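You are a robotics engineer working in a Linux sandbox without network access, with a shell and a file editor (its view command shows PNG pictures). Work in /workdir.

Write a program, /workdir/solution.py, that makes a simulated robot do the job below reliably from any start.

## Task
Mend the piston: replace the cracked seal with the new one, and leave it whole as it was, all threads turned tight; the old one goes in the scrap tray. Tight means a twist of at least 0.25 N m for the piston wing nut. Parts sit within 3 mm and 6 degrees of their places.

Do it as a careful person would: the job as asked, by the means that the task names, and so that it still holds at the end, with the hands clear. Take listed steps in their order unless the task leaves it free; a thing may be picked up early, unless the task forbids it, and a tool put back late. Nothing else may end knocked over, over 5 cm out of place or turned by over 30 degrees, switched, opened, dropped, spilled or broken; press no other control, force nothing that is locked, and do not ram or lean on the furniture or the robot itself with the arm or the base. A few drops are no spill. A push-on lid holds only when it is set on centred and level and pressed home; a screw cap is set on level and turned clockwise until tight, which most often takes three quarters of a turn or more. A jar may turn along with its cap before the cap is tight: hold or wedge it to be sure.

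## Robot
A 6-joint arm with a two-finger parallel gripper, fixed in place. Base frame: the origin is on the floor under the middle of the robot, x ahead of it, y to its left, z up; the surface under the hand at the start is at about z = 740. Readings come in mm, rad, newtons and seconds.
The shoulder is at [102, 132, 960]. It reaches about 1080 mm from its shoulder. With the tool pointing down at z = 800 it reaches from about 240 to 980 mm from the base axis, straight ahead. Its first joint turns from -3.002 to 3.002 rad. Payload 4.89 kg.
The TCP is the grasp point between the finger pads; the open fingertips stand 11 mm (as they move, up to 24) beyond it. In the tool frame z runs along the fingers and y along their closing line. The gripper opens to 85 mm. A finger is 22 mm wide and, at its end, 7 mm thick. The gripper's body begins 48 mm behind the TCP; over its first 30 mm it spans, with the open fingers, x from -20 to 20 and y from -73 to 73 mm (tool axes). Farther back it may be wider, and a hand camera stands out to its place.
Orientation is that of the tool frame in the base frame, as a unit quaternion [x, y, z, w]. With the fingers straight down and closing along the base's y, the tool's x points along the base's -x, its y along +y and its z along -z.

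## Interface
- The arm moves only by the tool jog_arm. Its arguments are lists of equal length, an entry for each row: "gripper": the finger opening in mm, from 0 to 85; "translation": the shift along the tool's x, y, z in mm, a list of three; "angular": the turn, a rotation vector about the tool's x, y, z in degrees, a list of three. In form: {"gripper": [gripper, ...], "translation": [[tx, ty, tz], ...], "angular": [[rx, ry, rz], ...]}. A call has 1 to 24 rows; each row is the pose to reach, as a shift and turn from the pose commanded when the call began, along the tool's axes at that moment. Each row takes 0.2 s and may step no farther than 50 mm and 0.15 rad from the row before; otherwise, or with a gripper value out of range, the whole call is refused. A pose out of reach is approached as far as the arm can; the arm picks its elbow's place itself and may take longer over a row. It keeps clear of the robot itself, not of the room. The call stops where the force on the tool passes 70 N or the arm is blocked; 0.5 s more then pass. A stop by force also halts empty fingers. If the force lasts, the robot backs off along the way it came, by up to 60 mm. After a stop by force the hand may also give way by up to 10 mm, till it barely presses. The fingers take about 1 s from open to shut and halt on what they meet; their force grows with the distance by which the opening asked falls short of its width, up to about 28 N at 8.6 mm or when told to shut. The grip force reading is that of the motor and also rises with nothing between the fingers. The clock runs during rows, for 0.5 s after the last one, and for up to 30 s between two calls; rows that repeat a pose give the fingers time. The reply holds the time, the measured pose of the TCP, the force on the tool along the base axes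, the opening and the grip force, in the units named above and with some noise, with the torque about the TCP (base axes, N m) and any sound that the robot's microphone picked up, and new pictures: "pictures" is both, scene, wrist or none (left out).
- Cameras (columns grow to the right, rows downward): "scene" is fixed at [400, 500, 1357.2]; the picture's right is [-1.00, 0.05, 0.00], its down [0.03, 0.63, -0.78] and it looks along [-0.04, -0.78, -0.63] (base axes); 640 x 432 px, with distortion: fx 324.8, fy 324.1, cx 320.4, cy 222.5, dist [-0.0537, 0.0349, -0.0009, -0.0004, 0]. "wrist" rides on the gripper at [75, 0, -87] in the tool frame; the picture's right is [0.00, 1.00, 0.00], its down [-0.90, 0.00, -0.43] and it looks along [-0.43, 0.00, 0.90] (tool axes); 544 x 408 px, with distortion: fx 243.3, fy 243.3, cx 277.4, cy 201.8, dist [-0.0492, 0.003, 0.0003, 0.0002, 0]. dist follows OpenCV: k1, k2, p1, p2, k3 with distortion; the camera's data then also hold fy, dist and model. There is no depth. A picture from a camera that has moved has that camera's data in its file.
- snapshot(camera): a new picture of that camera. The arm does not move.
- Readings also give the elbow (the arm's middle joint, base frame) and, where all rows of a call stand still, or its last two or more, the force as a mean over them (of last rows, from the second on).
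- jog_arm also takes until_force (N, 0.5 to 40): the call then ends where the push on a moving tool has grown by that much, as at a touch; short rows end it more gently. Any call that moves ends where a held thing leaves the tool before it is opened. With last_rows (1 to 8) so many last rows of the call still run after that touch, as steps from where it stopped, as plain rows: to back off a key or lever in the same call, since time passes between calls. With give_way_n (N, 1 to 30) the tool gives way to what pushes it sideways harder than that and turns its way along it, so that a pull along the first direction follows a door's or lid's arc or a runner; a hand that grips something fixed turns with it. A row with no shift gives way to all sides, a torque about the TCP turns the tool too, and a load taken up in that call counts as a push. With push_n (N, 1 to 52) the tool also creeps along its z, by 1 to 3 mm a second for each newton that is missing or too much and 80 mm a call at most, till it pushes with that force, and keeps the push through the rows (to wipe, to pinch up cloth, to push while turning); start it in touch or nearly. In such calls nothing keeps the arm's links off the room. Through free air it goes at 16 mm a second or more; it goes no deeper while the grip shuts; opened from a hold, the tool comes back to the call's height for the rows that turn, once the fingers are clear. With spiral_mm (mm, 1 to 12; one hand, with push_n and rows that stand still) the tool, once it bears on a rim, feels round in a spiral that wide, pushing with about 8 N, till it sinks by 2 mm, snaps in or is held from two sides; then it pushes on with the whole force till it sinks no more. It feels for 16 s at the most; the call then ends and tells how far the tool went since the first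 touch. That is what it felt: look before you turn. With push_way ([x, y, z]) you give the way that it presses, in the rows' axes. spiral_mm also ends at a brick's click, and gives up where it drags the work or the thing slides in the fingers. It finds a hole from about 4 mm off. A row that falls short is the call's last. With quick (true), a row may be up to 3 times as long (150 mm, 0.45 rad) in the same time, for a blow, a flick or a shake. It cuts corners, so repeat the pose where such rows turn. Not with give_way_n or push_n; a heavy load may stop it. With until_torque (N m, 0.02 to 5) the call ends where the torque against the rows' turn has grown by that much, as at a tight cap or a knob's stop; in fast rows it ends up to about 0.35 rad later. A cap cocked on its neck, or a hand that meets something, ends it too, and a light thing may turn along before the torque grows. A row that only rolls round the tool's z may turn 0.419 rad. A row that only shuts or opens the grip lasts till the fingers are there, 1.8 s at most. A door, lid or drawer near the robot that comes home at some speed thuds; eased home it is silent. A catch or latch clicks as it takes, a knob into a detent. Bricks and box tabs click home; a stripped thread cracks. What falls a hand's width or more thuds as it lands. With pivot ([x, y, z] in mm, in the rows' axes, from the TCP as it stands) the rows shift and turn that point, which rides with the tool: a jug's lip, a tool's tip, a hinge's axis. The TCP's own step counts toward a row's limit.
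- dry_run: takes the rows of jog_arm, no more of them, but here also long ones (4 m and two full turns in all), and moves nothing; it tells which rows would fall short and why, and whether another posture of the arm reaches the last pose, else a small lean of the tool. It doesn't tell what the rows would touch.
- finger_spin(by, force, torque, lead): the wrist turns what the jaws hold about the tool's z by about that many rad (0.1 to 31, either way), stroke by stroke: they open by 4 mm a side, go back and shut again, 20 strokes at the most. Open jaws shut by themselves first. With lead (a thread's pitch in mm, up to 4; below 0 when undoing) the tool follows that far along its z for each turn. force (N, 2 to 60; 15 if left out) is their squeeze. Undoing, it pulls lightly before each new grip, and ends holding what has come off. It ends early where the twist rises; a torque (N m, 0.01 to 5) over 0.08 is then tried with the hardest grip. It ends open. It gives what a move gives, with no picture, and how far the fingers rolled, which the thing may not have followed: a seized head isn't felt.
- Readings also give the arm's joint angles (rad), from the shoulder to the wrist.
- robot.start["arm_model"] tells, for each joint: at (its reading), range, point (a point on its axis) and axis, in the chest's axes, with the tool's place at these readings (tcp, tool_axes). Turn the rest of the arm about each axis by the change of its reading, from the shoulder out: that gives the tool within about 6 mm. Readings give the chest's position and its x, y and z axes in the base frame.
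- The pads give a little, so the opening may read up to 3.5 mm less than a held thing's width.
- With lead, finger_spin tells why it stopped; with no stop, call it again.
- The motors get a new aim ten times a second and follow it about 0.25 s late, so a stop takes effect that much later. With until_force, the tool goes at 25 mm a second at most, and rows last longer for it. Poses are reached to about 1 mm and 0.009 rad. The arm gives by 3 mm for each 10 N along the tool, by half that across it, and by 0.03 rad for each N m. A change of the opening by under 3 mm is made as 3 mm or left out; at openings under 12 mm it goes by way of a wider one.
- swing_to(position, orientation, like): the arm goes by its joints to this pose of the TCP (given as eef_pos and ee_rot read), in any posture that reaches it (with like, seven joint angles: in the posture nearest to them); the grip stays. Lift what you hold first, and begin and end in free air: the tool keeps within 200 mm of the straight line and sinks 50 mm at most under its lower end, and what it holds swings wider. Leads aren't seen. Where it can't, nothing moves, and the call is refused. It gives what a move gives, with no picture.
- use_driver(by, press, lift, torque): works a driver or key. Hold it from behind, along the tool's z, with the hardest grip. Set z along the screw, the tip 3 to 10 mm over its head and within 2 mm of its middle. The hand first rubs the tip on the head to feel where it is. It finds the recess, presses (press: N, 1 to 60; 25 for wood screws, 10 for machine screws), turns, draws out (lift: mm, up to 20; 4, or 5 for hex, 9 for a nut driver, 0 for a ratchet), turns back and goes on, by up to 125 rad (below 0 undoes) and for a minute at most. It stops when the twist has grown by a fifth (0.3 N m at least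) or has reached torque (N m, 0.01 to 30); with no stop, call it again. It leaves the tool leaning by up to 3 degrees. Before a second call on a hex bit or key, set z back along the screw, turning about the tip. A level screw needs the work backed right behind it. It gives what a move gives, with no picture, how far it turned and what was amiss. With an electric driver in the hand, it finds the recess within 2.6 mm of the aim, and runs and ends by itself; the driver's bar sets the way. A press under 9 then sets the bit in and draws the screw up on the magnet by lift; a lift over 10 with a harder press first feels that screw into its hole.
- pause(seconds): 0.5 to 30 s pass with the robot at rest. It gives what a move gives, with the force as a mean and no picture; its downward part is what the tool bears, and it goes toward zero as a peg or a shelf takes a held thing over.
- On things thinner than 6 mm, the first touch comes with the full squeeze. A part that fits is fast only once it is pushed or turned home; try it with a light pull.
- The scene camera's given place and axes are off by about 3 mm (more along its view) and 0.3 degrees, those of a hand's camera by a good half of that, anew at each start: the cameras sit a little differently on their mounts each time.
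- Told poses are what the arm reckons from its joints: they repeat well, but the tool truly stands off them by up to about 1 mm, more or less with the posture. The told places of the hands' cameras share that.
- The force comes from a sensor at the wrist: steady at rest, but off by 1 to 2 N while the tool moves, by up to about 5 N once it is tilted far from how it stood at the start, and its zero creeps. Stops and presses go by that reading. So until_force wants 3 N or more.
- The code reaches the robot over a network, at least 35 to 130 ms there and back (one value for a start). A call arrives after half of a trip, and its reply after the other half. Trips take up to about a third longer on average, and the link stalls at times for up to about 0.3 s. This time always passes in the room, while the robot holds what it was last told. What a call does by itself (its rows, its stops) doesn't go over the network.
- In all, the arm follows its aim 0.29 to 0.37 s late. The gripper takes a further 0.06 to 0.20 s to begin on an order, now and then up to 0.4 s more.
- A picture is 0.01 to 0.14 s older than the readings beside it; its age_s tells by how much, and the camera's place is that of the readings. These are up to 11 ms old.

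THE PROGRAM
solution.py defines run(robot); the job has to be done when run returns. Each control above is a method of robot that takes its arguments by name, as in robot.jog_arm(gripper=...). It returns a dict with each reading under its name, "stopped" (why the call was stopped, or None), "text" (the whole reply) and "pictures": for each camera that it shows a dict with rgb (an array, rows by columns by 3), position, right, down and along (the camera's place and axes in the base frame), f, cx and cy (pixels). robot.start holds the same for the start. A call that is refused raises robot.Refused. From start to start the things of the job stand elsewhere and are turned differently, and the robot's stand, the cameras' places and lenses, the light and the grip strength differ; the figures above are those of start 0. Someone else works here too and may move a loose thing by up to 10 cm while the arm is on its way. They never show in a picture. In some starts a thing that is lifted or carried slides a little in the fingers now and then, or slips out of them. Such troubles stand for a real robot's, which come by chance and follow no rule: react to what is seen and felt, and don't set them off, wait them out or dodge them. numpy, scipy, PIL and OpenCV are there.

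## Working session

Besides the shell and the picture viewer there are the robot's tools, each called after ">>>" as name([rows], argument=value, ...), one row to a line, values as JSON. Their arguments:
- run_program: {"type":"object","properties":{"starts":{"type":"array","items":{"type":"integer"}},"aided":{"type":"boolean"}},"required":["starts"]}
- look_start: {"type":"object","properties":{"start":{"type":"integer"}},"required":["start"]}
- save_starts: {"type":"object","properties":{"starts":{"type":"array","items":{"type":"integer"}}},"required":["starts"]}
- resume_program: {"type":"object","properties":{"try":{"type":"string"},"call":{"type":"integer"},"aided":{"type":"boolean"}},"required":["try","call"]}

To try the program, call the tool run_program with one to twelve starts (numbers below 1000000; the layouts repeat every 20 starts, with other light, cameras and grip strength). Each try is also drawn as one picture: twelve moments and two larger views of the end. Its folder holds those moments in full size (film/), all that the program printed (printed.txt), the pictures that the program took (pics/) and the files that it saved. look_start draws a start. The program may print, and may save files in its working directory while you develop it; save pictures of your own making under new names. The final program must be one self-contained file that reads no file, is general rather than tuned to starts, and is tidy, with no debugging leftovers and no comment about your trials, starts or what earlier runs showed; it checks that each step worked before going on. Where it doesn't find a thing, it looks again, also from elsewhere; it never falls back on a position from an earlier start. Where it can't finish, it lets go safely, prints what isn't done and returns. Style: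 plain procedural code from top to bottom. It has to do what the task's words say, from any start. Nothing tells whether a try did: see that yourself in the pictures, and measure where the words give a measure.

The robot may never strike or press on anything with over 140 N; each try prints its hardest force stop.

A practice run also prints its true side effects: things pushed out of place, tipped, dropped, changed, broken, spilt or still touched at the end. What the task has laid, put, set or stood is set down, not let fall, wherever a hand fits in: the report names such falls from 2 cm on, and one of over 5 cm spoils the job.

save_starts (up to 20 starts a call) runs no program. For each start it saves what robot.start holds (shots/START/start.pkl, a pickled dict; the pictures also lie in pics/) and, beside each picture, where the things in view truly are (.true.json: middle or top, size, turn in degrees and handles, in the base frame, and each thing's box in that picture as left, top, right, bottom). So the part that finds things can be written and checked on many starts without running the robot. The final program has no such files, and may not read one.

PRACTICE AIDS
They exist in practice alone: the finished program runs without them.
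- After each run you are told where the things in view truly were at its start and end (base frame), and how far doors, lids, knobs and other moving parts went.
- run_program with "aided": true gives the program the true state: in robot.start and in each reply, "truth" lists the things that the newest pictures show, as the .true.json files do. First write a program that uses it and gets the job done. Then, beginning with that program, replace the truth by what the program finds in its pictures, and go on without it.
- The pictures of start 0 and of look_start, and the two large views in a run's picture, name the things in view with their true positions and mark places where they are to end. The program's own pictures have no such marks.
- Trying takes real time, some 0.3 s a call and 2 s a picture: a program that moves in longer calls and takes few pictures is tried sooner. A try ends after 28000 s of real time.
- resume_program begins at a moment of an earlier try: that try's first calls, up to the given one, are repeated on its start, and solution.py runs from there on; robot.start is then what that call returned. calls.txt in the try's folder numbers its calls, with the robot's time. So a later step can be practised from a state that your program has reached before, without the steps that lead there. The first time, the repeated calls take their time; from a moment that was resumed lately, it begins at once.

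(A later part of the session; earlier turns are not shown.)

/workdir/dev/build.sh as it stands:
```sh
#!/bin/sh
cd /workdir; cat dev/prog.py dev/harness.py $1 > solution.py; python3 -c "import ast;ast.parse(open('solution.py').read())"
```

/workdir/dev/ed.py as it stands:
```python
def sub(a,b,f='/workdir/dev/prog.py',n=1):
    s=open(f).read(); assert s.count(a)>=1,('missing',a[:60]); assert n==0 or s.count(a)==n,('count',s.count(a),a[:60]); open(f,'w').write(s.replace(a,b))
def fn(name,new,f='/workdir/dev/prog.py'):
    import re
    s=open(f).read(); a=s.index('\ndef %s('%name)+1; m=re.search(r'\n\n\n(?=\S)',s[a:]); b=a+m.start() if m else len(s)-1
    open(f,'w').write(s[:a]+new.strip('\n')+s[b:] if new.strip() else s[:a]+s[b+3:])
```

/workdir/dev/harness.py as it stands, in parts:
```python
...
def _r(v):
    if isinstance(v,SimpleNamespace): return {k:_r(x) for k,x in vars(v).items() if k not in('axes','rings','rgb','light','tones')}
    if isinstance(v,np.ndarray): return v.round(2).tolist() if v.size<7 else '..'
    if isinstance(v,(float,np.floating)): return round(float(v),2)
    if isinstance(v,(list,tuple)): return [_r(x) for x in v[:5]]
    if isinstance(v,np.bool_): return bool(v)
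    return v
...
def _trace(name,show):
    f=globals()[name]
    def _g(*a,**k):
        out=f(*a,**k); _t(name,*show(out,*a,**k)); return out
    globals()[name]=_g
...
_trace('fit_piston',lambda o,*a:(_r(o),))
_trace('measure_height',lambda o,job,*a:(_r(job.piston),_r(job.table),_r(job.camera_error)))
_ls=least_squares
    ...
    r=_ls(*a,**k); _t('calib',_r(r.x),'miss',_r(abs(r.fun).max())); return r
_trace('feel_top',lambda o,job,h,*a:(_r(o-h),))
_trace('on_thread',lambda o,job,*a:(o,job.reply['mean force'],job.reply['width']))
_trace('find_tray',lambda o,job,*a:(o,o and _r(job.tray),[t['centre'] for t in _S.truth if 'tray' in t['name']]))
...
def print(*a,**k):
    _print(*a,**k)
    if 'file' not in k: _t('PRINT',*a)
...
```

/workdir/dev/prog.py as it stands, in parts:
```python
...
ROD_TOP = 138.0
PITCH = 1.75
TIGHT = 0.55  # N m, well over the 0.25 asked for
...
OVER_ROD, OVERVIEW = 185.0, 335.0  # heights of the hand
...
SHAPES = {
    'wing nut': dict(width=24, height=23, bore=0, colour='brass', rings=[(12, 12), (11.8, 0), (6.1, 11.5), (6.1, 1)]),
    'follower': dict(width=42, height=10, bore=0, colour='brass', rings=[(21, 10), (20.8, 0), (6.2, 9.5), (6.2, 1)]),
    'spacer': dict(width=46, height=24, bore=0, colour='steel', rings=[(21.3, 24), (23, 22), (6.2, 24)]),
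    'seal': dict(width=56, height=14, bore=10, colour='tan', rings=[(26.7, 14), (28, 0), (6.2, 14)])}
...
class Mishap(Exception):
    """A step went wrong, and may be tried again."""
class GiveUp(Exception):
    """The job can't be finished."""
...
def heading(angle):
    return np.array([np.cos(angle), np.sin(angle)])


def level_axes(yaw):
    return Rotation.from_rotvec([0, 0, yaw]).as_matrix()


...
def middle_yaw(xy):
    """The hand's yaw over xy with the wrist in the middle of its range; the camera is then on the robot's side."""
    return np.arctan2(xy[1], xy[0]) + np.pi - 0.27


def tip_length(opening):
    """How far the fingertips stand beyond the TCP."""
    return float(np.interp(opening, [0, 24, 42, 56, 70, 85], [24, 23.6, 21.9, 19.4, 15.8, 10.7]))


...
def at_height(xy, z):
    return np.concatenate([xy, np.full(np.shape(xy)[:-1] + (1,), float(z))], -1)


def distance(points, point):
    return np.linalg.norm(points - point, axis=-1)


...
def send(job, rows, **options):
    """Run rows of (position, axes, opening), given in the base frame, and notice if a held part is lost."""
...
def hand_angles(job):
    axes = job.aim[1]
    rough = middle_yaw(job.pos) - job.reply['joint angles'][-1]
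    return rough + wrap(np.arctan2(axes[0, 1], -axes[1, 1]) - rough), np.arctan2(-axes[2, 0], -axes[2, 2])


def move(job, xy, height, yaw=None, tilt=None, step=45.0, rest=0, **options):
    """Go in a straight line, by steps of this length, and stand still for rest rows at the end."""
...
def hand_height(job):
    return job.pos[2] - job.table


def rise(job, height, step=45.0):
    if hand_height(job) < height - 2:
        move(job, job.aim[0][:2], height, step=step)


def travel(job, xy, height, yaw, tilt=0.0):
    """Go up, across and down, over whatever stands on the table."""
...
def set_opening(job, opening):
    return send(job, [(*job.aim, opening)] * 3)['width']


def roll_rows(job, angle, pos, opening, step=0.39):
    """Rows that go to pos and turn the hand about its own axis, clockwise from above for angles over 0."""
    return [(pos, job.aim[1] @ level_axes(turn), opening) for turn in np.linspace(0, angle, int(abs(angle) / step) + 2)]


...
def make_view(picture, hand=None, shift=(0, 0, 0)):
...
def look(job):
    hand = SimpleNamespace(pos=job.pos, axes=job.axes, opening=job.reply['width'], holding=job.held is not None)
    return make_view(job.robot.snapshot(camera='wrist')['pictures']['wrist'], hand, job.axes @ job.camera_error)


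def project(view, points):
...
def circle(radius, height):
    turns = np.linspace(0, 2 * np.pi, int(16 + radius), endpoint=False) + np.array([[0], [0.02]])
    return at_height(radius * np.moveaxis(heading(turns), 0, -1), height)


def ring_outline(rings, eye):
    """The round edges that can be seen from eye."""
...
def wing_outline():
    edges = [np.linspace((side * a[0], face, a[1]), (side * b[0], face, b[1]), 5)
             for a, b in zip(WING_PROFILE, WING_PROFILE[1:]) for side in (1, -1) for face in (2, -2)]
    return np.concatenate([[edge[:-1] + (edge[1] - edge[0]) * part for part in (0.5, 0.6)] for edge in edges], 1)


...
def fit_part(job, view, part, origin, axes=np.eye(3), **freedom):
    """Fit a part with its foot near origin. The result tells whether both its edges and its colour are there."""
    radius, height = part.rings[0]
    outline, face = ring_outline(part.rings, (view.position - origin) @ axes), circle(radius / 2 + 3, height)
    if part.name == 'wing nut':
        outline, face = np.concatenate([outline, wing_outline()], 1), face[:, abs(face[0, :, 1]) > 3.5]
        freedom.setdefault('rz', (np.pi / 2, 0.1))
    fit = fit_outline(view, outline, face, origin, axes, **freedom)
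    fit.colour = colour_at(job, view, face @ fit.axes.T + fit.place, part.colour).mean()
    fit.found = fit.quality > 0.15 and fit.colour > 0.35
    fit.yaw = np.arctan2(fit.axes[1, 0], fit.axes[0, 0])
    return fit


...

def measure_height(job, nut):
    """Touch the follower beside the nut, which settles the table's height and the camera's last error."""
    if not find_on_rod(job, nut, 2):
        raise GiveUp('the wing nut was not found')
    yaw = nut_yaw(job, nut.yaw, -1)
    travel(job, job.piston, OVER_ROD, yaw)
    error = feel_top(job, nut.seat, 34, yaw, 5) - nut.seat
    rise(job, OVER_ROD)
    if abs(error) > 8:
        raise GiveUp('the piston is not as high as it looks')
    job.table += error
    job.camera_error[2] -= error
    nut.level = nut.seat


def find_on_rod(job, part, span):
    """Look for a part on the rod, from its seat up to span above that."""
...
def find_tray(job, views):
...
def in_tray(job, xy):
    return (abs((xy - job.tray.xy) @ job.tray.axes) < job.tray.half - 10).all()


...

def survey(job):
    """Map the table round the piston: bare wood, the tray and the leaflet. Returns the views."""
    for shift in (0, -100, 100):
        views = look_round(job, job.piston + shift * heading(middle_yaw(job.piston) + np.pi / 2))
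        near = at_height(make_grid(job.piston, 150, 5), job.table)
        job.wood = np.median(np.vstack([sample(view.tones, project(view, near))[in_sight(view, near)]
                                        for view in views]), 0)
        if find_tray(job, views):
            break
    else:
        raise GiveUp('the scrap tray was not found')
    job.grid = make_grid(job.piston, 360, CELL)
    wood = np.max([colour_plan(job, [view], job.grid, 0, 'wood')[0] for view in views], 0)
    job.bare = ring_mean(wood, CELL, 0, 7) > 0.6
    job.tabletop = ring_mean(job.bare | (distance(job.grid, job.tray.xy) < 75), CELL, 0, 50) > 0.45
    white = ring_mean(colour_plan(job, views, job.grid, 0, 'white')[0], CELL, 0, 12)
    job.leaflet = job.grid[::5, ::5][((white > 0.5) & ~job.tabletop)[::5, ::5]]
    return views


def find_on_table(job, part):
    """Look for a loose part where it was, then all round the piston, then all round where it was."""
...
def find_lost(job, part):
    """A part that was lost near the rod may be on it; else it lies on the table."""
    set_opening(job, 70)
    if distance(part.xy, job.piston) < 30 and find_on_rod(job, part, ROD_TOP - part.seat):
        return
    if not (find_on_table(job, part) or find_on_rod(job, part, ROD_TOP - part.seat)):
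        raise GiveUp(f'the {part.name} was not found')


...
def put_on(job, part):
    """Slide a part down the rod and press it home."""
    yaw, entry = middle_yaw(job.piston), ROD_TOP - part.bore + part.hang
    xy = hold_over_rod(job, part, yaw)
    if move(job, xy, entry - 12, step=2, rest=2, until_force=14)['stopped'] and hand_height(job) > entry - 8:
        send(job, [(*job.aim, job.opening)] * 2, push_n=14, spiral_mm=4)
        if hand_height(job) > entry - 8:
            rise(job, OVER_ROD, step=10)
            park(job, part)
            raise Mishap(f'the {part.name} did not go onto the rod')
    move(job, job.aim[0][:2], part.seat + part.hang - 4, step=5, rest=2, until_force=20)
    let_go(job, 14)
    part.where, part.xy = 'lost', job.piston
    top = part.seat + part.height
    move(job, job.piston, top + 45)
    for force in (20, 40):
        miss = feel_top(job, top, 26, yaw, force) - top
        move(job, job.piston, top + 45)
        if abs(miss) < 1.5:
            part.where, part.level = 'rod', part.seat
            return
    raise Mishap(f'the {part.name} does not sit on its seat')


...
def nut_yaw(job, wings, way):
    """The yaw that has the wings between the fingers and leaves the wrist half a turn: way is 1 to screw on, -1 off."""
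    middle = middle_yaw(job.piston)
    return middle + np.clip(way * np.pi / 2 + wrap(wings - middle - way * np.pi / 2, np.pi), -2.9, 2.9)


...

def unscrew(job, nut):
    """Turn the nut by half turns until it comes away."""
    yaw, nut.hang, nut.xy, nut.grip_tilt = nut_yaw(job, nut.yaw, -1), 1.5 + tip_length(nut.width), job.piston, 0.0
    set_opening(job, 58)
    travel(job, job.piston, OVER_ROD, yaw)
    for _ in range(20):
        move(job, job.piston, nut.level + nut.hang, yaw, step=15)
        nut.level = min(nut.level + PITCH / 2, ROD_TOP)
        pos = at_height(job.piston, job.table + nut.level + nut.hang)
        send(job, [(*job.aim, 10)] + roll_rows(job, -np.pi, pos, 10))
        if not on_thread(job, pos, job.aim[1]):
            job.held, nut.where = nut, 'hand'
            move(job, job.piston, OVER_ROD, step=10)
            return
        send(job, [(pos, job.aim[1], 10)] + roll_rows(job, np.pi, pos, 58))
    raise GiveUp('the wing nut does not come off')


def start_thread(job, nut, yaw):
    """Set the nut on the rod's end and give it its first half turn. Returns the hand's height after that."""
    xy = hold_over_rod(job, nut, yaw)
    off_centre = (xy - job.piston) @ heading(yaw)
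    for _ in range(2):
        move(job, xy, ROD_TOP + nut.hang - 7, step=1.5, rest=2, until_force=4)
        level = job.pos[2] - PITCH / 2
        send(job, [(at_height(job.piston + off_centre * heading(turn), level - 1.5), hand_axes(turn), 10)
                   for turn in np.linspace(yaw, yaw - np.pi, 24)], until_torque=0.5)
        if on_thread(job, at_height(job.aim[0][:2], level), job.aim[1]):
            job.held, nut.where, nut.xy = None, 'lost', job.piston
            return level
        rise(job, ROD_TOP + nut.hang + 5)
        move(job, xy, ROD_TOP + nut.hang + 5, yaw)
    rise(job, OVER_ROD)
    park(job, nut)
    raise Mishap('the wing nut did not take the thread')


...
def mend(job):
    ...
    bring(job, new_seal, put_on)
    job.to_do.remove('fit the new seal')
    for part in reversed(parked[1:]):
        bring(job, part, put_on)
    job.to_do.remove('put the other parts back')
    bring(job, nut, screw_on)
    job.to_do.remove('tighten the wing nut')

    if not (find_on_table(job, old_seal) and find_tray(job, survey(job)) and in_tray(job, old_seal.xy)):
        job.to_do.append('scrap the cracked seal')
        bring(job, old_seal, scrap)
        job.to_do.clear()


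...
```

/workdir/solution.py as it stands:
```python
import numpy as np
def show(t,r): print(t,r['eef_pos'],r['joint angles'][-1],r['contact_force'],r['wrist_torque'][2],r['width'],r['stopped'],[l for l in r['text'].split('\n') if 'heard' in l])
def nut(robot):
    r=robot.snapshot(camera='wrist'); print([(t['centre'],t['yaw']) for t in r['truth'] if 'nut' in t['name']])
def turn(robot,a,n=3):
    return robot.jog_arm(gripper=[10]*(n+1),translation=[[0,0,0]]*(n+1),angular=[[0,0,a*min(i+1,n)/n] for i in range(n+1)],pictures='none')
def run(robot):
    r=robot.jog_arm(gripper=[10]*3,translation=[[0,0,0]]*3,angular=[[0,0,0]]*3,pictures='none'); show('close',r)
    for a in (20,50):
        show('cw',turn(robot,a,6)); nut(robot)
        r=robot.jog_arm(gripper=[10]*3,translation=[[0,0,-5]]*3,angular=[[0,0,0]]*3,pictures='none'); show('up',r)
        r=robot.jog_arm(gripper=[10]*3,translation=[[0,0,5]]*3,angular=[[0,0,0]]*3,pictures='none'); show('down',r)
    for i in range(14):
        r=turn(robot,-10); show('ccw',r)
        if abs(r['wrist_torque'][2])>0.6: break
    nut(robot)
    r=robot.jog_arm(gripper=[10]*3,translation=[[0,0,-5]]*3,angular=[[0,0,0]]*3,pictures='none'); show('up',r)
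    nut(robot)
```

```bash
cd /workdir; cat > /tmp/e.py <<'E'
import sys; sys.path.insert(0,'dev')
from ed import *
fn('feel_top','''
def feel_top(job, lowest, highest, yaw, force):
    """Press on the stack with the fingertips astride the rod. Returns the height at which they bear, or 0."""
    travel(job, job.piston, max(hand_height(job), highest + 35), yaw)
    set_opening(job, 18)
    start, tip = hand_height(job), tip_length(18)
    reply = move(job, job.piston, highest + tip + 7, step=12, until_force=force)
    if not reply['stopped']:
        reply = move(job, job.piston, lowest + tip - 5 - force / 3, step=1.5, rest=2, until_force=force)
    top = hand_height(job) - tip if reply['stopped'] else 0.0
    rise(job, start)
    return top
''')
fn('measure_height','''
def measure_height(job, nut):
    """The nut's top as felt settles the table's height and the camera's last error."""
    if not find_on_rod(job, nut, nut.seat + 2):
        raise GiveUp('the wing nut was not found')
    job.table += nut.level - nut.seat
    job.camera_error[2] -= nut.level - nut.seat
    nut.level = nut.seat
''')
fn('find_on_rod','''
def find_on_rod(job, part, highest=ROD_TOP):
    """Look for a part on the rod, between its seat and highest, and feel how high it sits."""
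    span, face = (highest - part.seat) / 2, part.rings[0][1]
    for turn in (0.0, 1.2, -1.2):
        yaw = middle_yaw(job.piston) + turn
        travel(job, job.piston - 35 * heading(yaw), OVER_ROD + 15, yaw)
        origin = at_height(job.piston, job.table + part.seat + span)
        fit = fit_part(job, look(job), part, origin, x=(1, 1), y=(1, 1), z=(span + 1, 1.5))
        if fit.found:
            level = feel_top(job, part.seat + face - 2, highest + face, nut_yaw(job, fit.yaw, 0), 5) - face
            if level > part.seat - 7:
                part.where, part.level, part.yaw = 'rod', level, fit.yaw
                return True
    return False
''')
sub("find_on_rod(job, part, ROD_TOP - part.seat)","find_on_rod(job, part)",n=2)
sub("fit.found = fit.quality > 0.15 and","fit.found = fit.quality > 0.2 and")
sub('''        miss = feel_top(job, top, 26, yaw, force) - top
        move(job, job.piston, top + 45)
        if abs(miss) < 1.5:
''','''        if abs(feel_top(job, top, top, yaw, force) - top) < 1.5:
''')
sub('''    travel(job, job.piston, max(hand_height(job), highest + 35), yaw)
''','''    move(job, job.piston, hand_height(job), yaw)
''')
fn('on_thread','''
def on_thread(job, pos):
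    """Pull lightly on the gripped nut, whose grip rests at pos."""
    return send(job, [(pos + [0, 0, 5], job.aim[1], 10)] * 3)['contact_force'][2] < -4.5
''')
fn('unscrew','''
def unscrew(job, nut):
    """Turn the nut by half turns until it comes away. One that only lies on the rod's end must not be turned."""
    yaw, nut.hang, nut.xy, nut.grip_tilt = nut_yaw(job, nut.yaw, -1), 1.5 + tip_length(nut.width), job.piston, 0.0
    set_opening(job, 58)
    travel(job, job.piston, OVER_ROD, yaw)
    for stroke in range(20):
        move(job, job.piston, nut.level + nut.hang, yaw, step=15)
        turn = np.pi if stroke else 0.0
        nut.level = min(nut.level + PITCH * turn / (2 * np.pi), ROD_TOP)
        pos = at_height(job.piston, job.table + nut.level + nut.hang)
        send(job, [(*job.aim, 10)] + roll_rows(job, -turn, pos, 10, 0.39 if stroke > 1 else 0.16), until_torque=1.5)
        if not on_thread(job, pos):
            job.held, nut.where = nut, 'hand'
            move(job, job.piston, OVER_ROD, step=10)
            return
        send(job, [(pos, job.aim[1], 10)] + roll_rows(job, hand_angles(job)[0] - yaw, pos, 58))
    raise GiveUp('the wing nut does not come off')
''')
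sub("if on_thread(job, at_height(job.aim[0][:2], level), job.aim[1]):","if on_thread(job, at_height(job.aim[0][:2], level)):")
sub('''    rise(job, OVER_ROD)
    across = nut_yaw(job, hand_angles(job)[0] + np.pi / 2, 0)
    travel(job, job.piston, OVER_ROD, across)
    top = feel_top(job, nut.seat + nut.height, 30, across, 5)
    rise(job, OVER_ROD)
    if twist <= TIGHT or abs(top - nut.seat - nut.height) > 2:
        raise Mishap('the wing nut is not down and tight')
    nut.where, nut.level = 'rod', nut.seat
''','''    if not (find_on_rod(job, nut) and twist > TIGHT and abs(nut.level - nut.seat) < 2):
        raise Mishap('the wing nut is not down and tight')
''')
sub('''    if not (find_on_table(job, old_seal) and find_tray(job, survey(job)) and in_tray(job, old_seal.xy)):
''','''    survey(job)
    if not (find_on_table(job, old_seal) and in_tray(job, old_seal.xy)):
''')
sub("_trace('feel_top',lambda o,job,h,*a:(_r(o-h),))","_trace('feel_top',lambda o,job,h,*a:(_r(o),_r(h)))",'dev/harness.py')
sub("(o,job.reply['mean force'],","(o,job.reply['contact_force'],",'dev/harness.py')
E
python3 /tmp/e.py; dev/build.sh; grep -h "fit_part" runs/015_*/trace.txt | python3 -c "
import sys,re
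rows=[]
for l in sys.stdin:
    q=float(re.search(r\"'quality': ([-\d.]+)\",l).group(1)); c=float(re.search(r\"'colour': ([-\d.]+)\",l).group(1))
    who=re.search(r\"fit_part \['(\w+)\",l).group(1); nm=re.search(r\"\] ([a-z ]+) \{\",l).group(1); e=l.split('ERR')[1].strip()
    rows.append((q,c,who,nm,e))
rows.sort()
for r in rows[:25]: print(r)
print(len(rows))"
```

```text
(0.06, 0.0, 'see_on_table', 'follower', '([-54.87, -18.54, -0.16], 0)')
(0.17, 0.78, 'find_on_rod', 'wing nut', '([54.08, -6.79, 136.71], 90)')
(0.17, 0.78, 'find_on_rod', 'wing nut', '([54.16, -7.13, 135.51], 90)')
(0.17, 0.83, 'find_on_rod', 'wing nut', '([53.31, -6.45, 136.75], 90)')
(0.17, 0.83, 'find_on_rod', 'wing nut', '([53.53, -6.53, 136.63], 90)')
(0.19, 0.78, 'find_on_rod', 'wing nut', '([54.12, -6.99, 135.3], 90)')
(0.23, 1.0, 'hold_over_rod', 'wing nut', '([-0.27, -0.89, 1.5], 0)')
(0.24, 1.0, 'hold_over_rod', 'wing nut', '([-0.66, -0.32, 1.3], 0)')
(0.24, 1.0, 'hold_over_rod', 'wing nut', '([-0.72, -0.15, 1.2], 0)')
(0.28, 1.0, 'find_on_rod', 'wing nut', '([-1.46, 0.46, 2.47], 0)')
(0.3, 1.0, 'find_on_rod', 'wing nut', '([-0.33, 0.07, 5.25], 0)')
(0.3, 1.0, 'find_on_rod', 'wing nut', '([-1.6, 1.06, 1.08], 0)')
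(0.31, 1.0, 'find_on_rod', 'wing nut', '([-1.63, 1.02, 3.18], 0)')
(0.31, 1.0, 'see_on_table', 'wing nut', '([-1.29, 1.4, 0.54], 0)')
(0.31, 1.0, 'see_on_table', 'wing nut', '([-1.44, 0.21, 0.44], 0)')
(0.32, 1.0, 'hold_over_rod', 'wing nut', '([-0.22, 0.2, -0.06], 0)')
(0.32, 1.0, 'see_on_table', 'wing nut', '([-1.54, 0.48, 0.44], 0)')
(0.33, 1.0, 'find_on_rod', 'wing nut', '([-1.7, 0.76, 2.05], 0)')
(0.34, 1.0, 'find_on_rod', 'wing nut', '([-0.89, 0.81, 3.47], 0)')
(0.34, 1.0, 'find_on_rod', 'wing nut', '([-1.26, 1.18, 4.74], 0)')
(0.34, 1.0, 'find_on_rod', 'wing nut', '([-1.55, 1.57, 5.23], 0)')
(0.34, 1.0, 'see_on_table', 'wing nut', '([-1.54, 0.49, 0.54], 0)')
(0.35, 1.0, 'find_on_rod', 'wing nut', '([0.46, -0.33, 1.12], 0)')
(0.35, 1.0, 'hold_over_rod', 'wing nut', '([-0.13, -0.06, 0.34], 0)')
(0.35, 1.0, 'see_on_table', 'wing nut', '([-0.87, 0.62, 0.64], 0)')
139
```

```bash
cd /workdir; sed -i 's/fit.quality > 0.2 and/fit.quality > 0.15 and/' dev/prog.py; dev/build.sh; cat dev/data.py; cat > dev/ov.py <<'E'
import sys,pickle,numpy as np,cv2
sys.path.insert(0,'/workdir/dev')
from prog import *
def load(run):
    return pickle.load(open(f'/workdir/runs/{run}/log.pkl','rb'))
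def view_of(run,i,L=None,cam=None):
    L=L or load(run); e=L[i]; pic=dict(e['pic']); pic['rgb']=cv2.imread(f'/workdir/runs/{run}/d{i:03d}.png')[...,::-1]
    hand=SimpleNamespace(pos=e['pos'],axes=e['axes'],opening=e['width'],holding=e['held'] is not None)
    return make_view(pic,hand,e['axes']@(L[-1]['cam'] if cam is None else cam)),pic['rgb'],e
def crop(view,rgb,centre,pts=None,half=45,s=6):
    c=project(view,np.array(centre,float)); x0,y0=(c-half).astype(int)
    im=cv2.warpAffine(np.ascontiguousarray(rgb[...,::-1]),np.array([[s,0,-x0*s],[0,s,-y0*s]],float),(2*half*s,2*half*s),flags=cv2.INTER_CUBIC)
    if pts is not None:
        for p in project(view,pts): cv2.circle(im,tuple(((p-[x0,y0])*s).round().astype(int).tolist()),1,(255,0,0),-1)
    return im
E
cat > /tmp/o.py <<'E'
import sys; sys.path.insert(0,'/workdir/dev')
from ov import *
ims=[]
for run in ('015_start13','015_start15'):
    L=load(run)
    for i,e in enumerate(L):
        t=[t for t in e['truth'] if 'nut' in t['name']]
        if not t: continue
        t=t[0]
        if i in (3,5,7) or (e['tag'].startswith('pick_up') and distance(e['pos'][:2],t['centre'][:2])<10):
            v,rgb,_=view_of(run,i,L); o=np.array([*t['centre'][:2],t['foot_top_z'][0]]); ax=level_axes(np.radians(t['yaw']))
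            out=np.concatenate([ring_outline(SHAPES['wing nut']['rings'],(v.position-o)@ax),wing_outline()],1)[0]@ax.T+o
            ims.append(crop(v,rgb,t['centre'],out,half=50,s=4)); print(run,i,e['tag'],t)
ims=ims[:8]
cv2.imwrite('/tmp/a.png',np.vstack([np.hstack(ims[:4]),np.hstack(ims[4:8])]))
E
python3 /tmp/o.py | cut -c1-200
```

```text
import pickle,glob,cv2,numpy as np,os
def runlog(d):
    L=pickle.load(open(d+'/log.pkl','rb'))
    for i,l in enumerate(L):
        l['truth']=[t for t in l['truth'] if 'centre' in t]
        l['file']=d+'/d%03d.png'%i
        for k in ('position','right','down','along','dist'): l['pic'][k]=np.array(l['pic'][k],float)
    return L
def pic_of(l):
    p=dict(l['pic']); p['rgb']=cv2.imread(l['file'])[...,::-1].copy(); return p
def runs(pat='012'):
    return sorted(glob.glob('/workdir/runs/%s_start*'%pat),key=lambda s:int(s.split('start')[-1]))
015_start13 3 measure_piston {'name': 'piston wing nut', 'centre': [700.0, -200.0, 878.0], 'size': [48.0, 24.0, 23.0], 'yaw': -90.0, 'tilt': 0, 'foot_top_z': [867.0, 890.0]}
015_start13 5 measure_piston {'name': 'piston wing nut', 'centre': [700.0, -200.0, 878.0], 'size': [48.0, 24.0, 23.0], 'yaw': -90.0, 'tilt': 0, 'foot_top_z': [867.0, 890.0]}
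015_start13 7 find_on_rod<measure_height {'name': 'piston wing nut', 'centre': [700.0, -200.0, 878.0], 'size': [48.0, 24.0, 23.0], 'yaw': -90.0, 'tilt': 0, 'foot_top_z': [867.0, 890.0]}
015_start13 37 pick_up {'name': 'piston wing nut', 'centre': [592.0, -221.0, 751.0], 'size': [48.0, 24.0, 23.0], 'yaw': -34.0, 'tilt': 0, 'foot_top_z': [740.0, 763.0]}
015_start15 3 measure_piston {'name': 'piston wing nut', 'centre': [600.0, -200.0, 878.0], 'size': [48.0, 24.0, 23.0], 'yaw': -90.0, 'tilt': 0, 'foot_top_z': [867.0, 890.0]}
015_start15 5 measure_piston {'name': 'piston wing nut', 'centre': [600.0, -200.0, 878.0], 'size': [48.0, 24.0, 23.0], 'yaw': -90.0, 'tilt': 0, 'foot_top_z': [867.0, 890.0]}
015_start15 7 find_on_rod<measure_height {'name': 'piston wing nut', 'centre': [600.0, -200.0, 878.0], 'size': [48.0, 24.0, 23.0], 'yaw': -90.0, 'tilt': 0, 'foot_top_z': [867.0, 890.0]}
015_start15 37 pick_up {'name': 'piston wing nut', 'centre': [492.0, -221.0, 751.0], 'size': [48.0, 24.0, 23.0], 'yaw': -38.0, 'tilt': 0, 'foot_top_z': [740.0, 763.0]}
```

View /tmp/a.png

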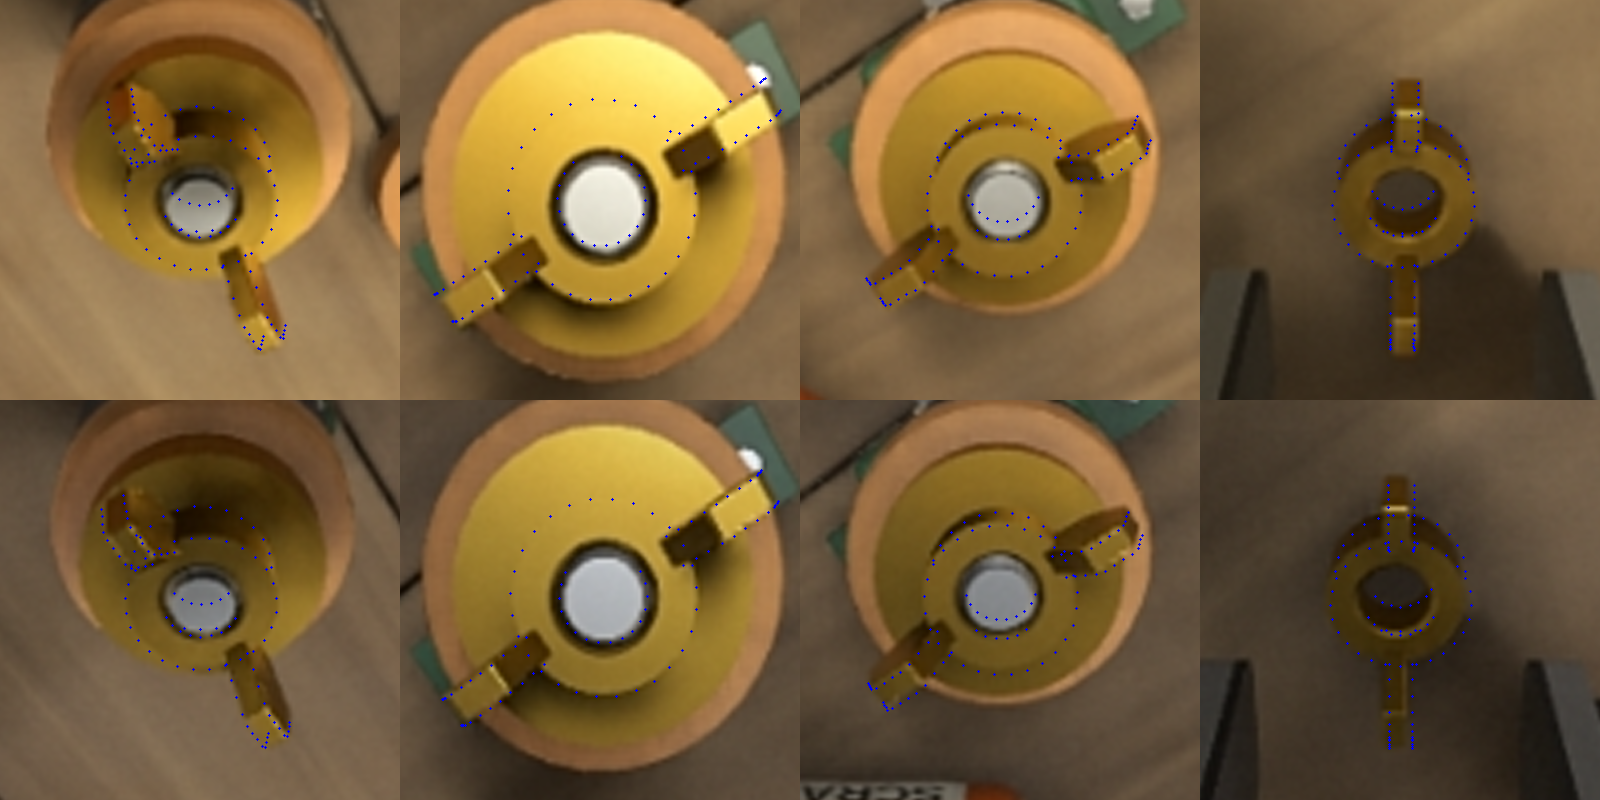

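>>> run_program(starts=[17,0,12,1,2,3,4,5,6,7,8,9], aided=true)

```text
start 17: the program ran to its end; ended at 655 s after 362 calls; force stops 0; side effects: none; picture: runs/019_start17/film.png
truly, at the start (base frame, mm): seal middle [782.0, -61.0, 747.0], turned -27.0 degrees; piston spacer middle [800.0, -200.0, 841.0], turned -90.0 degrees; seal middle [800.0, -200.0, 850.0], turned -90.0 degrees; brass follower middle [800.0, -200.0, 862.0], turned -90.0 degrees; piston wing nut middle [800.0, -200.0, 878.0], turned -90.0 degrees; cracked seal middle [800.0, -200.0, 822.0], turned -90.0 degrees; scrap top [881.0, -268.0, 744.0], turned -112.0 degrees
truly, at the end (base frame, mm): seal middle [801.0, -200.0, 822.0], turned -49.0 degrees; piston spacer middle [801.0, -200.0, 841.0], turned -91.0 degrees; seal middle [801.0, -200.0, 850.0], turned -44.0 degrees; brass follower middle [800.0, -200.0, 862.0], turned -91.0 degrees; piston wing nut middle [800.0, -200.0, 878.0], turned 84.0 degrees; cracked seal middle [884.0, -265.0, 751.0], turned -127.0 degrees; scrap top [881.0, -268.0, 744.0], turned -112.0 degrees; scrap tray middle [881.0, -268.0, 753.0], turned -112.0 degrees; pump piston leaflet middle [1076.0, -189.0, 873.0], turned -89.0 degrees
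Trying again: the wing nut slipped out of the fingers.
Stopping: the hand did not get where it should. Not done: .
calls 362 pics 49 t 655.0

start 0: the program ran to its end; ended at 626 s after 341 calls; force stops 0; side effects: none; picture: runs/019_start0/film.png
truly, at the start (base frame, mm): seal middle [492.0, 14.0, 747.0], turned 137.0 degrees; piston spacer middle [600.0, -150.0, 841.0], turned -90.0 degrees; seal middle [600.0, -150.0, 850.0], turned -90.0 degrees; brass follower middle [600.0, -150.0, 862.0], turned -90.0 degrees; piston wing nut middle [600.0, -150.0, 878.0], turned -90.0 degrees; cracked seal middle [600.0, -150.0, 822.0], turned -90.0 degrees; scrap top [493.0, -247.0, 744.0], turned -113.0 degrees; scrap tray middle [493.0, -247.0, 753.0], turned -113.0 degrees
truly, at the end (base frame, mm): seal middle [600.0, -150.0, 822.0], turned 121.0 degrees; piston spacer middle [601.0, -150.0, 841.0], turned -90.0 degrees; seal middle [600.0, -150.0, 850.0], turned -90.0 degrees; brass follower middle [601.0, -150.0, 862.0], turned -91.0 degrees; piston wing nut middle [600.0, -150.0, 878.0], turned 83.0 degrees; cracked seal middle [495.0, -246.0, 751.0], turned -125.0 degrees; scrap top [493.0, -247.0, 744.0], turned -113.0 degrees; scrap tray middle [493.0, -247.0, 753.0], turned -113.0 degrees; lettered back board middle [625.0, -592.0, 794.0], turned 0.0 degrees; post knob middle [470.0, -595.0, 753.0], turned -90.0 degrees
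The piston is mended.
calls 341 pics 44 t 625.5

start 12: the program ran to its end; ended at 629 s after 338 calls; force stops 0; side effects: none; picture: runs/019_start12/film.png
truly, at the start (base frame, mm): seal middle [689.0, -89.0, 747.0], turned -126.0 degrees; piston spacer middle [750.0, -250.0, 841.0], turned -90.0 degrees; seal middle [750.0, -250.0, 850.0], turned -90.0 degrees; brass follower middle [750.0, -250.0, 862.0], turned -90.0 degrees; piston wing nut middle [750.0, -250.0, 878.0], turned -90.0 degrees; cracked seal middle [750.0, -250.0, 822.0], turned -90.0 degrees; scrap top [842.0, -345.0, 744.0], turned -79.0 degrees
truly, at the end (base frame, mm): seal middle [751.0, -250.0, 822.0], turned -103.0 degrees; piston spacer middle [751.0, -250.0, 841.0], turned -91.0 degrees; seal middle [751.0, -250.0, 850.0], turned -89.0 degrees; brass follower middle [750.0, -250.0, 862.0], turned -90.0 degrees; piston wing nut middle [750.0, -250.0, 878.0], turned 89.0 degrees; cracked seal middle [843.0, -344.0, 751.0], turned -94.0 degrees; scrap top [842.0, -345.0, 744.0], turned -79.0 degrees; pump piston leaflet middle [1022.0, -238.0, 873.0], turned -91.0 degrees; scrap tray middle [842.0, -345.0, 753.0], turned -79.0 degrees
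Stopping: the hand did not get where it should. Not done: .
calls 338 pics 43 t 628.6

start 1: the program ran to its end; ended at 702 s after 390 calls; force stops 0; side effects: none; picture: runs/019_start1/film.png
truly, at the start (base frame, mm): seal middle [567.0, -44.0, 747.0], turned -150.0 degrees; piston spacer middle [650.0, -150.0, 841.0], turned -90.0 degrees; seal middle [650.0, -150.0, 850.0], turned -90.0 degrees; brass follower middle [650.0, -150.0, 862.0], turned -90.0 degrees; piston wing nut middle [650.0, -150.0, 878.0], turned -90.0 degrees; cracked seal middle [650.0, -150.0, 822.0], turned -90.0 degrees; scrap top [715.0, -238.0, 744.0], turned -118.0 degrees; scrap tray middle [715.0, -238.0, 753.0], turned -118.0 degrees
truly, at the end (base frame, mm): seal middle [651.0, -150.0, 822.0], turned -158.0 degrees; piston spacer middle [651.0, -150.0, 841.0], turned -101.0 degrees; seal middle [650.0, -151.0, 850.0], turned -89.0 degrees; brass follower middle [651.0, -150.0, 862.0], turned -93.0 degrees; piston wing nut middle [650.0, -150.0, 878.0], turned 74.0 degrees; cracked seal middle [716.0, -235.0, 751.0], turned -130.0 degrees; scrap top [715.0, -238.0, 744.0], turned -118.0 degrees; scrap tray middle [715.0, -238.0, 753.0], turned -118.0 degrees; pump piston leaflet middle [949.0, -233.0, 873.0], turned -93.0 degrees; lettered back board middle [675.0, -592.0, 794.0], turned 0.0 degrees
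Trying again: the spacer slipped out of the fingers.
Trying again: the follower slipped out of the fingers.
The piston is mended.
calls 390 pics 56 t 702.2

start 2: the program ran to its end; ended at 661 s after 359 calls; force stops 0; side effects: none; picture: runs/019_start2/film.png
truly, at the start (base frame, mm): seal middle [713.0, 49.0, 747.0], turned -22.0 degrees; piston spacer middle [800.0, -150.0, 841.0], turned -90.0 degrees; seal middle [800.0, -150.0, 850.0], turned -90.0 degrees; brass follower middle [800.0, -150.0, 862.0], turned -90.0 degrees; piston wing nut middle [800.0, -150.0, 878.0], turned -90.0 degrees; cracked seal middle [800.0, -150.0, 822.0], turned -90.0 degrees; scrap top [863.0, -308.0, 744.0], turned -112.0 degrees
truly, at the end (base frame, mm): seal middle [800.0, -151.0, 822.0], turned -37.0 degrees; piston spacer middle [800.0, -150.0, 841.0], turned -55.0 degrees; seal middle [801.0, -151.0, 850.0], turned -91.0 degrees; brass follower middle [800.0, -151.0, 862.0], turned -91.0 degrees; piston wing nut middle [800.0, -150.0, 878.0], turned 69.0 degrees; cracked seal middle [864.0, -306.0, 751.0], turned -122.0 degrees; scrap top [863.0, -308.0, 744.0], turned -112.0 degrees; scrap tray middle [863.0, -308.0, 753.0], turned -112.0 degrees; pump piston leaflet middle [1116.0, -276.0, 873.0], turned -101.0 degrees; lettered back board middle [825.0, -592.0, 794.0], turned 0.0 degrees; sloping side board middle [825.0, -630.0, 785.0], turned 0.0 degrees
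Trying again: the spacer is no longer where it was.
Stopping: the hand did not get where it should. Not done: .
calls 359 pics 45 t 661.0

start 3: the program ran to its end; ended at 641 s after 342 calls; force stops 0; side effects: none; picture: runs/019_start3/film.png
truly, at the start (base frame, mm): seal middle [524.0, -94.0, 747.0], turned -144.0 degrees; piston spacer middle [600.0, -200.0, 841.0], turned -90.0 degrees; seal middle [600.0, -200.0, 850.0], turned -90.0 degrees; brass follower middle [600.0, -200.0, 862.0], turned -90.0 degrees; piston wing nut middle [600.0, -200.0, 878.0], turned -90.0 degrees; cracked seal middle [600.0, -200.0, 822.0], turned -90.0 degrees; scrap top [707.0, -224.0, 744.0], turned -101.0 degrees; post knob middle [470.0, -645.0, 753.0], turned -90.0 degrees; post knob middle [470.0, -705.0, 753.0], turned -90.0 degrees; lettered back board middle [625.0, -642.0, 794.0], turned 0.0 degrees
truly, at the end (base frame, mm): seal middle [601.0, -200.0, 822.0], turned -152.0 degrees; seal middle [601.0, -200.0, 850.0], turned -90.0 degrees; brass follower middle [600.0, -200.0, 862.0], turned -91.0 degrees; piston wing nut middle [600.0, -200.0, 878.0], turned 89.0 degrees; cracked seal middle [709.0, -222.0, 751.0], turned -112.0 degrees; scrap top [707.0, -224.0, 744.0], turned -101.0 degrees; scrap tray middle [707.0, -224.0, 753.0], turned -101.0 degrees; pump piston leaflet middle [933.0, -242.0, 873.0], turned -93.0 degrees
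The piston is mended.
calls 342 pics 44 t 640.6

start 4: the program ran to its end; ended at 372 s after 207 calls; force stops 0; side effects: none; picture: runs/019_start4/film.png
truly, at the start (base frame, mm): seal middle [664.0, -264.0, 747.0], turned 67.0 degrees; piston spacer middle [700.0, -150.0, 841.0], turned -90.0 degrees; seal middle [700.0, -150.0, 850.0], turned -90.0 degrees; brass follower middle [700.0, -150.0, 862.0], turned -90.0 degrees; piston wing nut middle [700.0, -150.0, 878.0], turned -90.0 degrees; cracked seal middle [700.0, -150.0, 822.0], turned -90.0 degrees; scrap top [693.0, 29.0, 744.0], turned 116.0 degrees; scrap tray middle [693.0, 29.0, 753.0], turned 116.0 degrees
truly, at the end (base frame, mm): seal middle [664.0, -264.0, 747.0], turned 67.0 degrees; piston spacer middle [700.0, -150.0, 841.0], turned -90.0 degrees; seal middle [700.0, -150.0, 850.0], turned -90.0 degrees; brass follower middle [700.0, -150.0, 862.0], turned -90.0 degrees; piston wing nut middle [596.0, -116.0, 751.0], turned -134.0 degrees; cracked seal middle [700.0, -150.0, 822.0], turned -90.0 degrees; scrap top [693.0, 29.0, 744.0], turned 116.0 degrees; scrap tray middle [693.0, 29.0, 753.0], turned 116.0 degrees; pump piston leaflet middle [996.0, -196.0, 873.0], turned -100.0 degrees
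Trying again: the wing nut slipped out of the fingers.
Trying again: the wing nut slipped out of the fingers.
Trying again: the wing nut is no longer where it was.
Trying again: the wing nut is no longer where it was.
Trying again: the wing nut is no longer where it was.
Trying again: the wing nut is no longer where it was.
Trying again: the wing nut is no longer where it was.
Trying again: the fingers did not close on the wing nut.
Stopping: the wing nut could not be handled. Not done: scrap the cracked seal, fit the new seal, put the other parts back, tighten the wing nut.
calls 207 pics 46 t 372.4

start 5: the program ran to its end; ended at 688 s after 383 calls; force stops 0; side effects: none; picture: runs/019_start5/film.png
truly, at the start (base frame, mm): seal middle [640.0, -178.0, 747.0], turned 34.0 degrees; piston spacer middle [700.0, -150.0, 841.0], turned -90.0 degrees; seal middle [700.0, -150.0, 850.0], turned -90.0 degrees; brass follower middle [700.0, -150.0, 862.0], turned -90.0 degrees; piston wing nut middle [700.0, -150.0, 878.0], turned -90.0 degrees; cracked seal middle [700.0, -150.0, 822.0], turned -90.0 degrees; scrap top [782.0, -199.0, 744.0], turned -93.0 degrees; scrap tray middle [782.0, -199.0, 753.0], turned -93.0 degrees
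truly, at the end (base frame, mm): seal middle [700.0, -151.0, 822.0], turned -20.0 degrees; piston spacer middle [700.0, -151.0, 841.0], turned -91.0 degrees; seal middle [700.0, -151.0, 850.0], turned -113.0 degrees; brass follower middle [700.0, -151.0, 862.0], turned -92.0 degrees; piston wing nut middle [700.0, -150.0, 878.0], turned 71.0 degrees; cracked seal middle [784.0, -197.0, 751.0], turned -115.0 degrees; scrap top [782.0, -199.0, 744.0], turned -93.0 degrees; scrap tray middle [782.0, -199.0, 753.0], turned -93.0 degrees; pump piston leaflet middle [1010.0, -225.0, 873.0], turned -108.0 degrees
The piston is mended.
calls 383 pics 52 t 688.3

start 6: the program ran to its end; ended at 624 s after 348 calls; force stops 0; side effects: none; picture: runs/019_start6/film.png
truly, at the start (base frame, mm): seal middle [570.0, 4.0, 747.0], turned -75.0 degrees; piston spacer middle [650.0, -100.0, 841.0], turned -90.0 degrees; seal middle [650.0, -100.0, 850.0], turned -90.0 degrees; brass follower middle [650.0, -100.0, 862.0], turned -90.0 degrees; piston wing nut middle [650.0, -100.0, 878.0], turned -90.0 degrees; cracked seal middle [650.0, -100.0, 822.0], turned -90.0 degrees; scrap top [749.0, -223.0, 744.0], turned -103.0 degrees; post knob middle [520.0, -545.0, 753.0], turned -90.0 degrees; lettered back board middle [675.0, -542.0, 794.0], turned 0.0 degrees; post knob middle [520.0, -605.0, 753.0], turned -90.0 degrees
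truly, at the end (base frame, mm): seal middle [650.0, -100.0, 822.0], turned -84.0 degrees; piston spacer middle [651.0, -100.0, 841.0], turned -82.0 degrees; seal middle [651.0, -100.0, 850.0], turned -77.0 degrees; brass follower middle [650.0, -100.0, 862.0], turned -97.0 degrees; piston wing nut middle [650.0, -100.0, 878.0], turned 77.0 degrees; cracked seal middle [750.0, -221.0, 751.0], turned -120.0 degrees; scrap top [749.0, -223.0, 744.0], turned -103.0 degrees; scrap tray middle [749.0, -223.0, 753.0], turned -103.0 degrees; pump piston leaflet middle [988.0, -168.0, 873.0], turned -82.0 degrees; lettered back board middle [675.0, -542.0, 794.0], turned 0.0 degrees
Trying again: the spacer is no longer where it was.
The piston is mended.
calls 348 pics 46 t 623.9

start 7: the program ran to its end; ended at 534 s after 304 calls; force stops 0; side effects: none; picture: runs/019_start7/film.png
truly, at the start (base frame, mm): seal middle [554.0, 57.0, 747.0], turned 23.0 degrees; piston spacer middle [600.0, -50.0, 841.0], turned -90.0 degrees; seal middle [600.0, -50.0, 850.0], turned -90.0 degrees; brass follower middle [600.0, -50.0, 862.0], turned -90.0 degrees; piston wing nut middle [600.0, -50.0, 878.0], turned -90.0 degrees; cracked seal middle [600.0, -50.0, 822.0], turned -90.0 degrees; scrap top [694.0, -229.0, 744.0], turned -57.0 degrees; pump piston leaflet middle [912.0, -81.0, 873.0], turned -93.0 degrees; scrap tray middle [694.0, -229.0, 753.0], turned -57.0 degrees
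truly, at the end (base frame, mm): seal middle [554.0, 57.0, 747.0], turned 23.0 degrees; piston spacer middle [649.0, 53.0, 762.0], turned 2.0 degrees; seal middle [480.0, 10.0, 747.0], turned -96.0 degrees; brass follower middle [552.0, -150.0, 745.0], turned -137.0 degrees; piston wing nut middle [492.0, -72.0, 751.0], turned -46.0 degrees; cracked seal middle [600.0, -50.0, 822.0], turned -90.0 degrees; scrap top [694.0, -229.0, 744.0], turned -57.0 degrees; pump piston leaflet middle [954.0, -88.0, 873.0], turned -91.0 degrees; scrap tray middle [694.0, -229.0, 753.0], turned -57.0 degrees; lettered back board middle [625.0, -492.0, 794.0], turned 0.0 degrees
Trying again: the spacer slipped out of the fingers.
Trying again: the spacer is no longer where it was.
Trying again: the spacer is no longer where it was.
Trying again: the spacer is no longer where it was.
Trying again: the spacer is no longer where it was.
Trying again: the spacer is no longer where it was.
Trying again: the spacer is no longer where it was.
Trying again: the spacer is no longer where it was.
Stopping: the spacer could not be handled. Not done: scrap the cracked seal, fit the new seal, put the other parts back, tighten the wing nut.
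calls 304 pics 72 t 533.8

start 8: the program ran to its end; ended at 606 s after 339 calls; force stops 0; side effects: none; picture: runs/019_start8/film.png
truly, at the start (base frame, mm): seal middle [738.0, 101.0, 747.0], turned -144.0 degrees; piston spacer middle [800.0, -100.0, 841.0], turned -90.0 degrees; seal middle [800.0, -100.0, 850.0], turned -90.0 degrees; brass follower middle [800.0, -100.0, 862.0], turned -90.0 degrees; piston wing nut middle [800.0, -100.0, 878.0], turned -90.0 degrees; cracked seal middle [800.0, -100.0, 822.0], turned -90.0 degrees; scrap top [887.0, -253.0, 744.0], turned -96.0 degrees
truly, at the end (base frame, mm): seal middle [801.0, -100.0, 822.0], turned -159.0 degrees; piston spacer middle [800.0, -100.0, 841.0], turned -91.0 degrees; seal middle [801.0, -100.0, 850.0], turned -90.0 degrees; brass follower middle [801.0, -100.0, 862.0], turned -91.0 degrees; piston wing nut middle [800.0, -100.0, 878.0], turned 89.0 degrees; cracked seal middle [889.0, -251.0, 751.0], turned -110.0 degrees; scrap top [887.0, -253.0, 744.0], turned -96.0 degrees; scrap tray middle [887.0, -253.0, 753.0], turned -96.0 degrees; pump piston leaflet middle [1102.0, -198.0, 873.0], turned -79.0 degrees; lettered back board middle [825.0, -542.0, 794.0], turned 0.0 degrees
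Stopping: the hand did not get where it should. Not done: .
calls 339 pics 43 t 606.2

start 9: the program ran to its end; ended at 653 s after 363 calls; force stops 0; side effects: none; picture: runs/019_start9/film.png
truly, at the start (base frame, mm): seal middle [738.0, 45.0, 747.0], turned -168.0 degrees; piston spacer middle [700.0, -150.0, 841.0], turned -90.0 degrees; seal middle [700.0, -150.0, 850.0], turned -90.0 degrees; brass follower middle [700.0, -150.0, 862.0], turned -90.0 degrees; piston wing nut middle [700.0, -150.0, 878.0], turned -90.0 degrees; cracked seal middle [700.0, -150.0, 822.0], turned -90.0 degrees; scrap top [596.0, -102.0, 744.0], turned -156.0 degrees
truly, at the end (base frame, mm): seal middle [701.0, -150.0, 822.0], turned 142.0 degrees; piston spacer middle [700.0, -150.0, 841.0], turned -91.0 degrees; seal middle [701.0, -150.0, 850.0], turned -90.0 degrees; brass follower middle [700.0, -150.0, 862.0], turned -92.0 degrees; piston wing nut middle [700.0, -150.0, 878.0], turned 90.0 degrees; cracked seal middle [597.0, -99.0, 751.0], turned -87.0 degrees; scrap top [596.0, -102.0, 744.0], turned -156.0 degrees; scrap tray middle [596.0, -102.0, 753.0], turned -156.0 degrees
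Trying again: the wing nut has shifted in the fingers.
The piston is mended.
calls 363 pics 49 t 653.0
```

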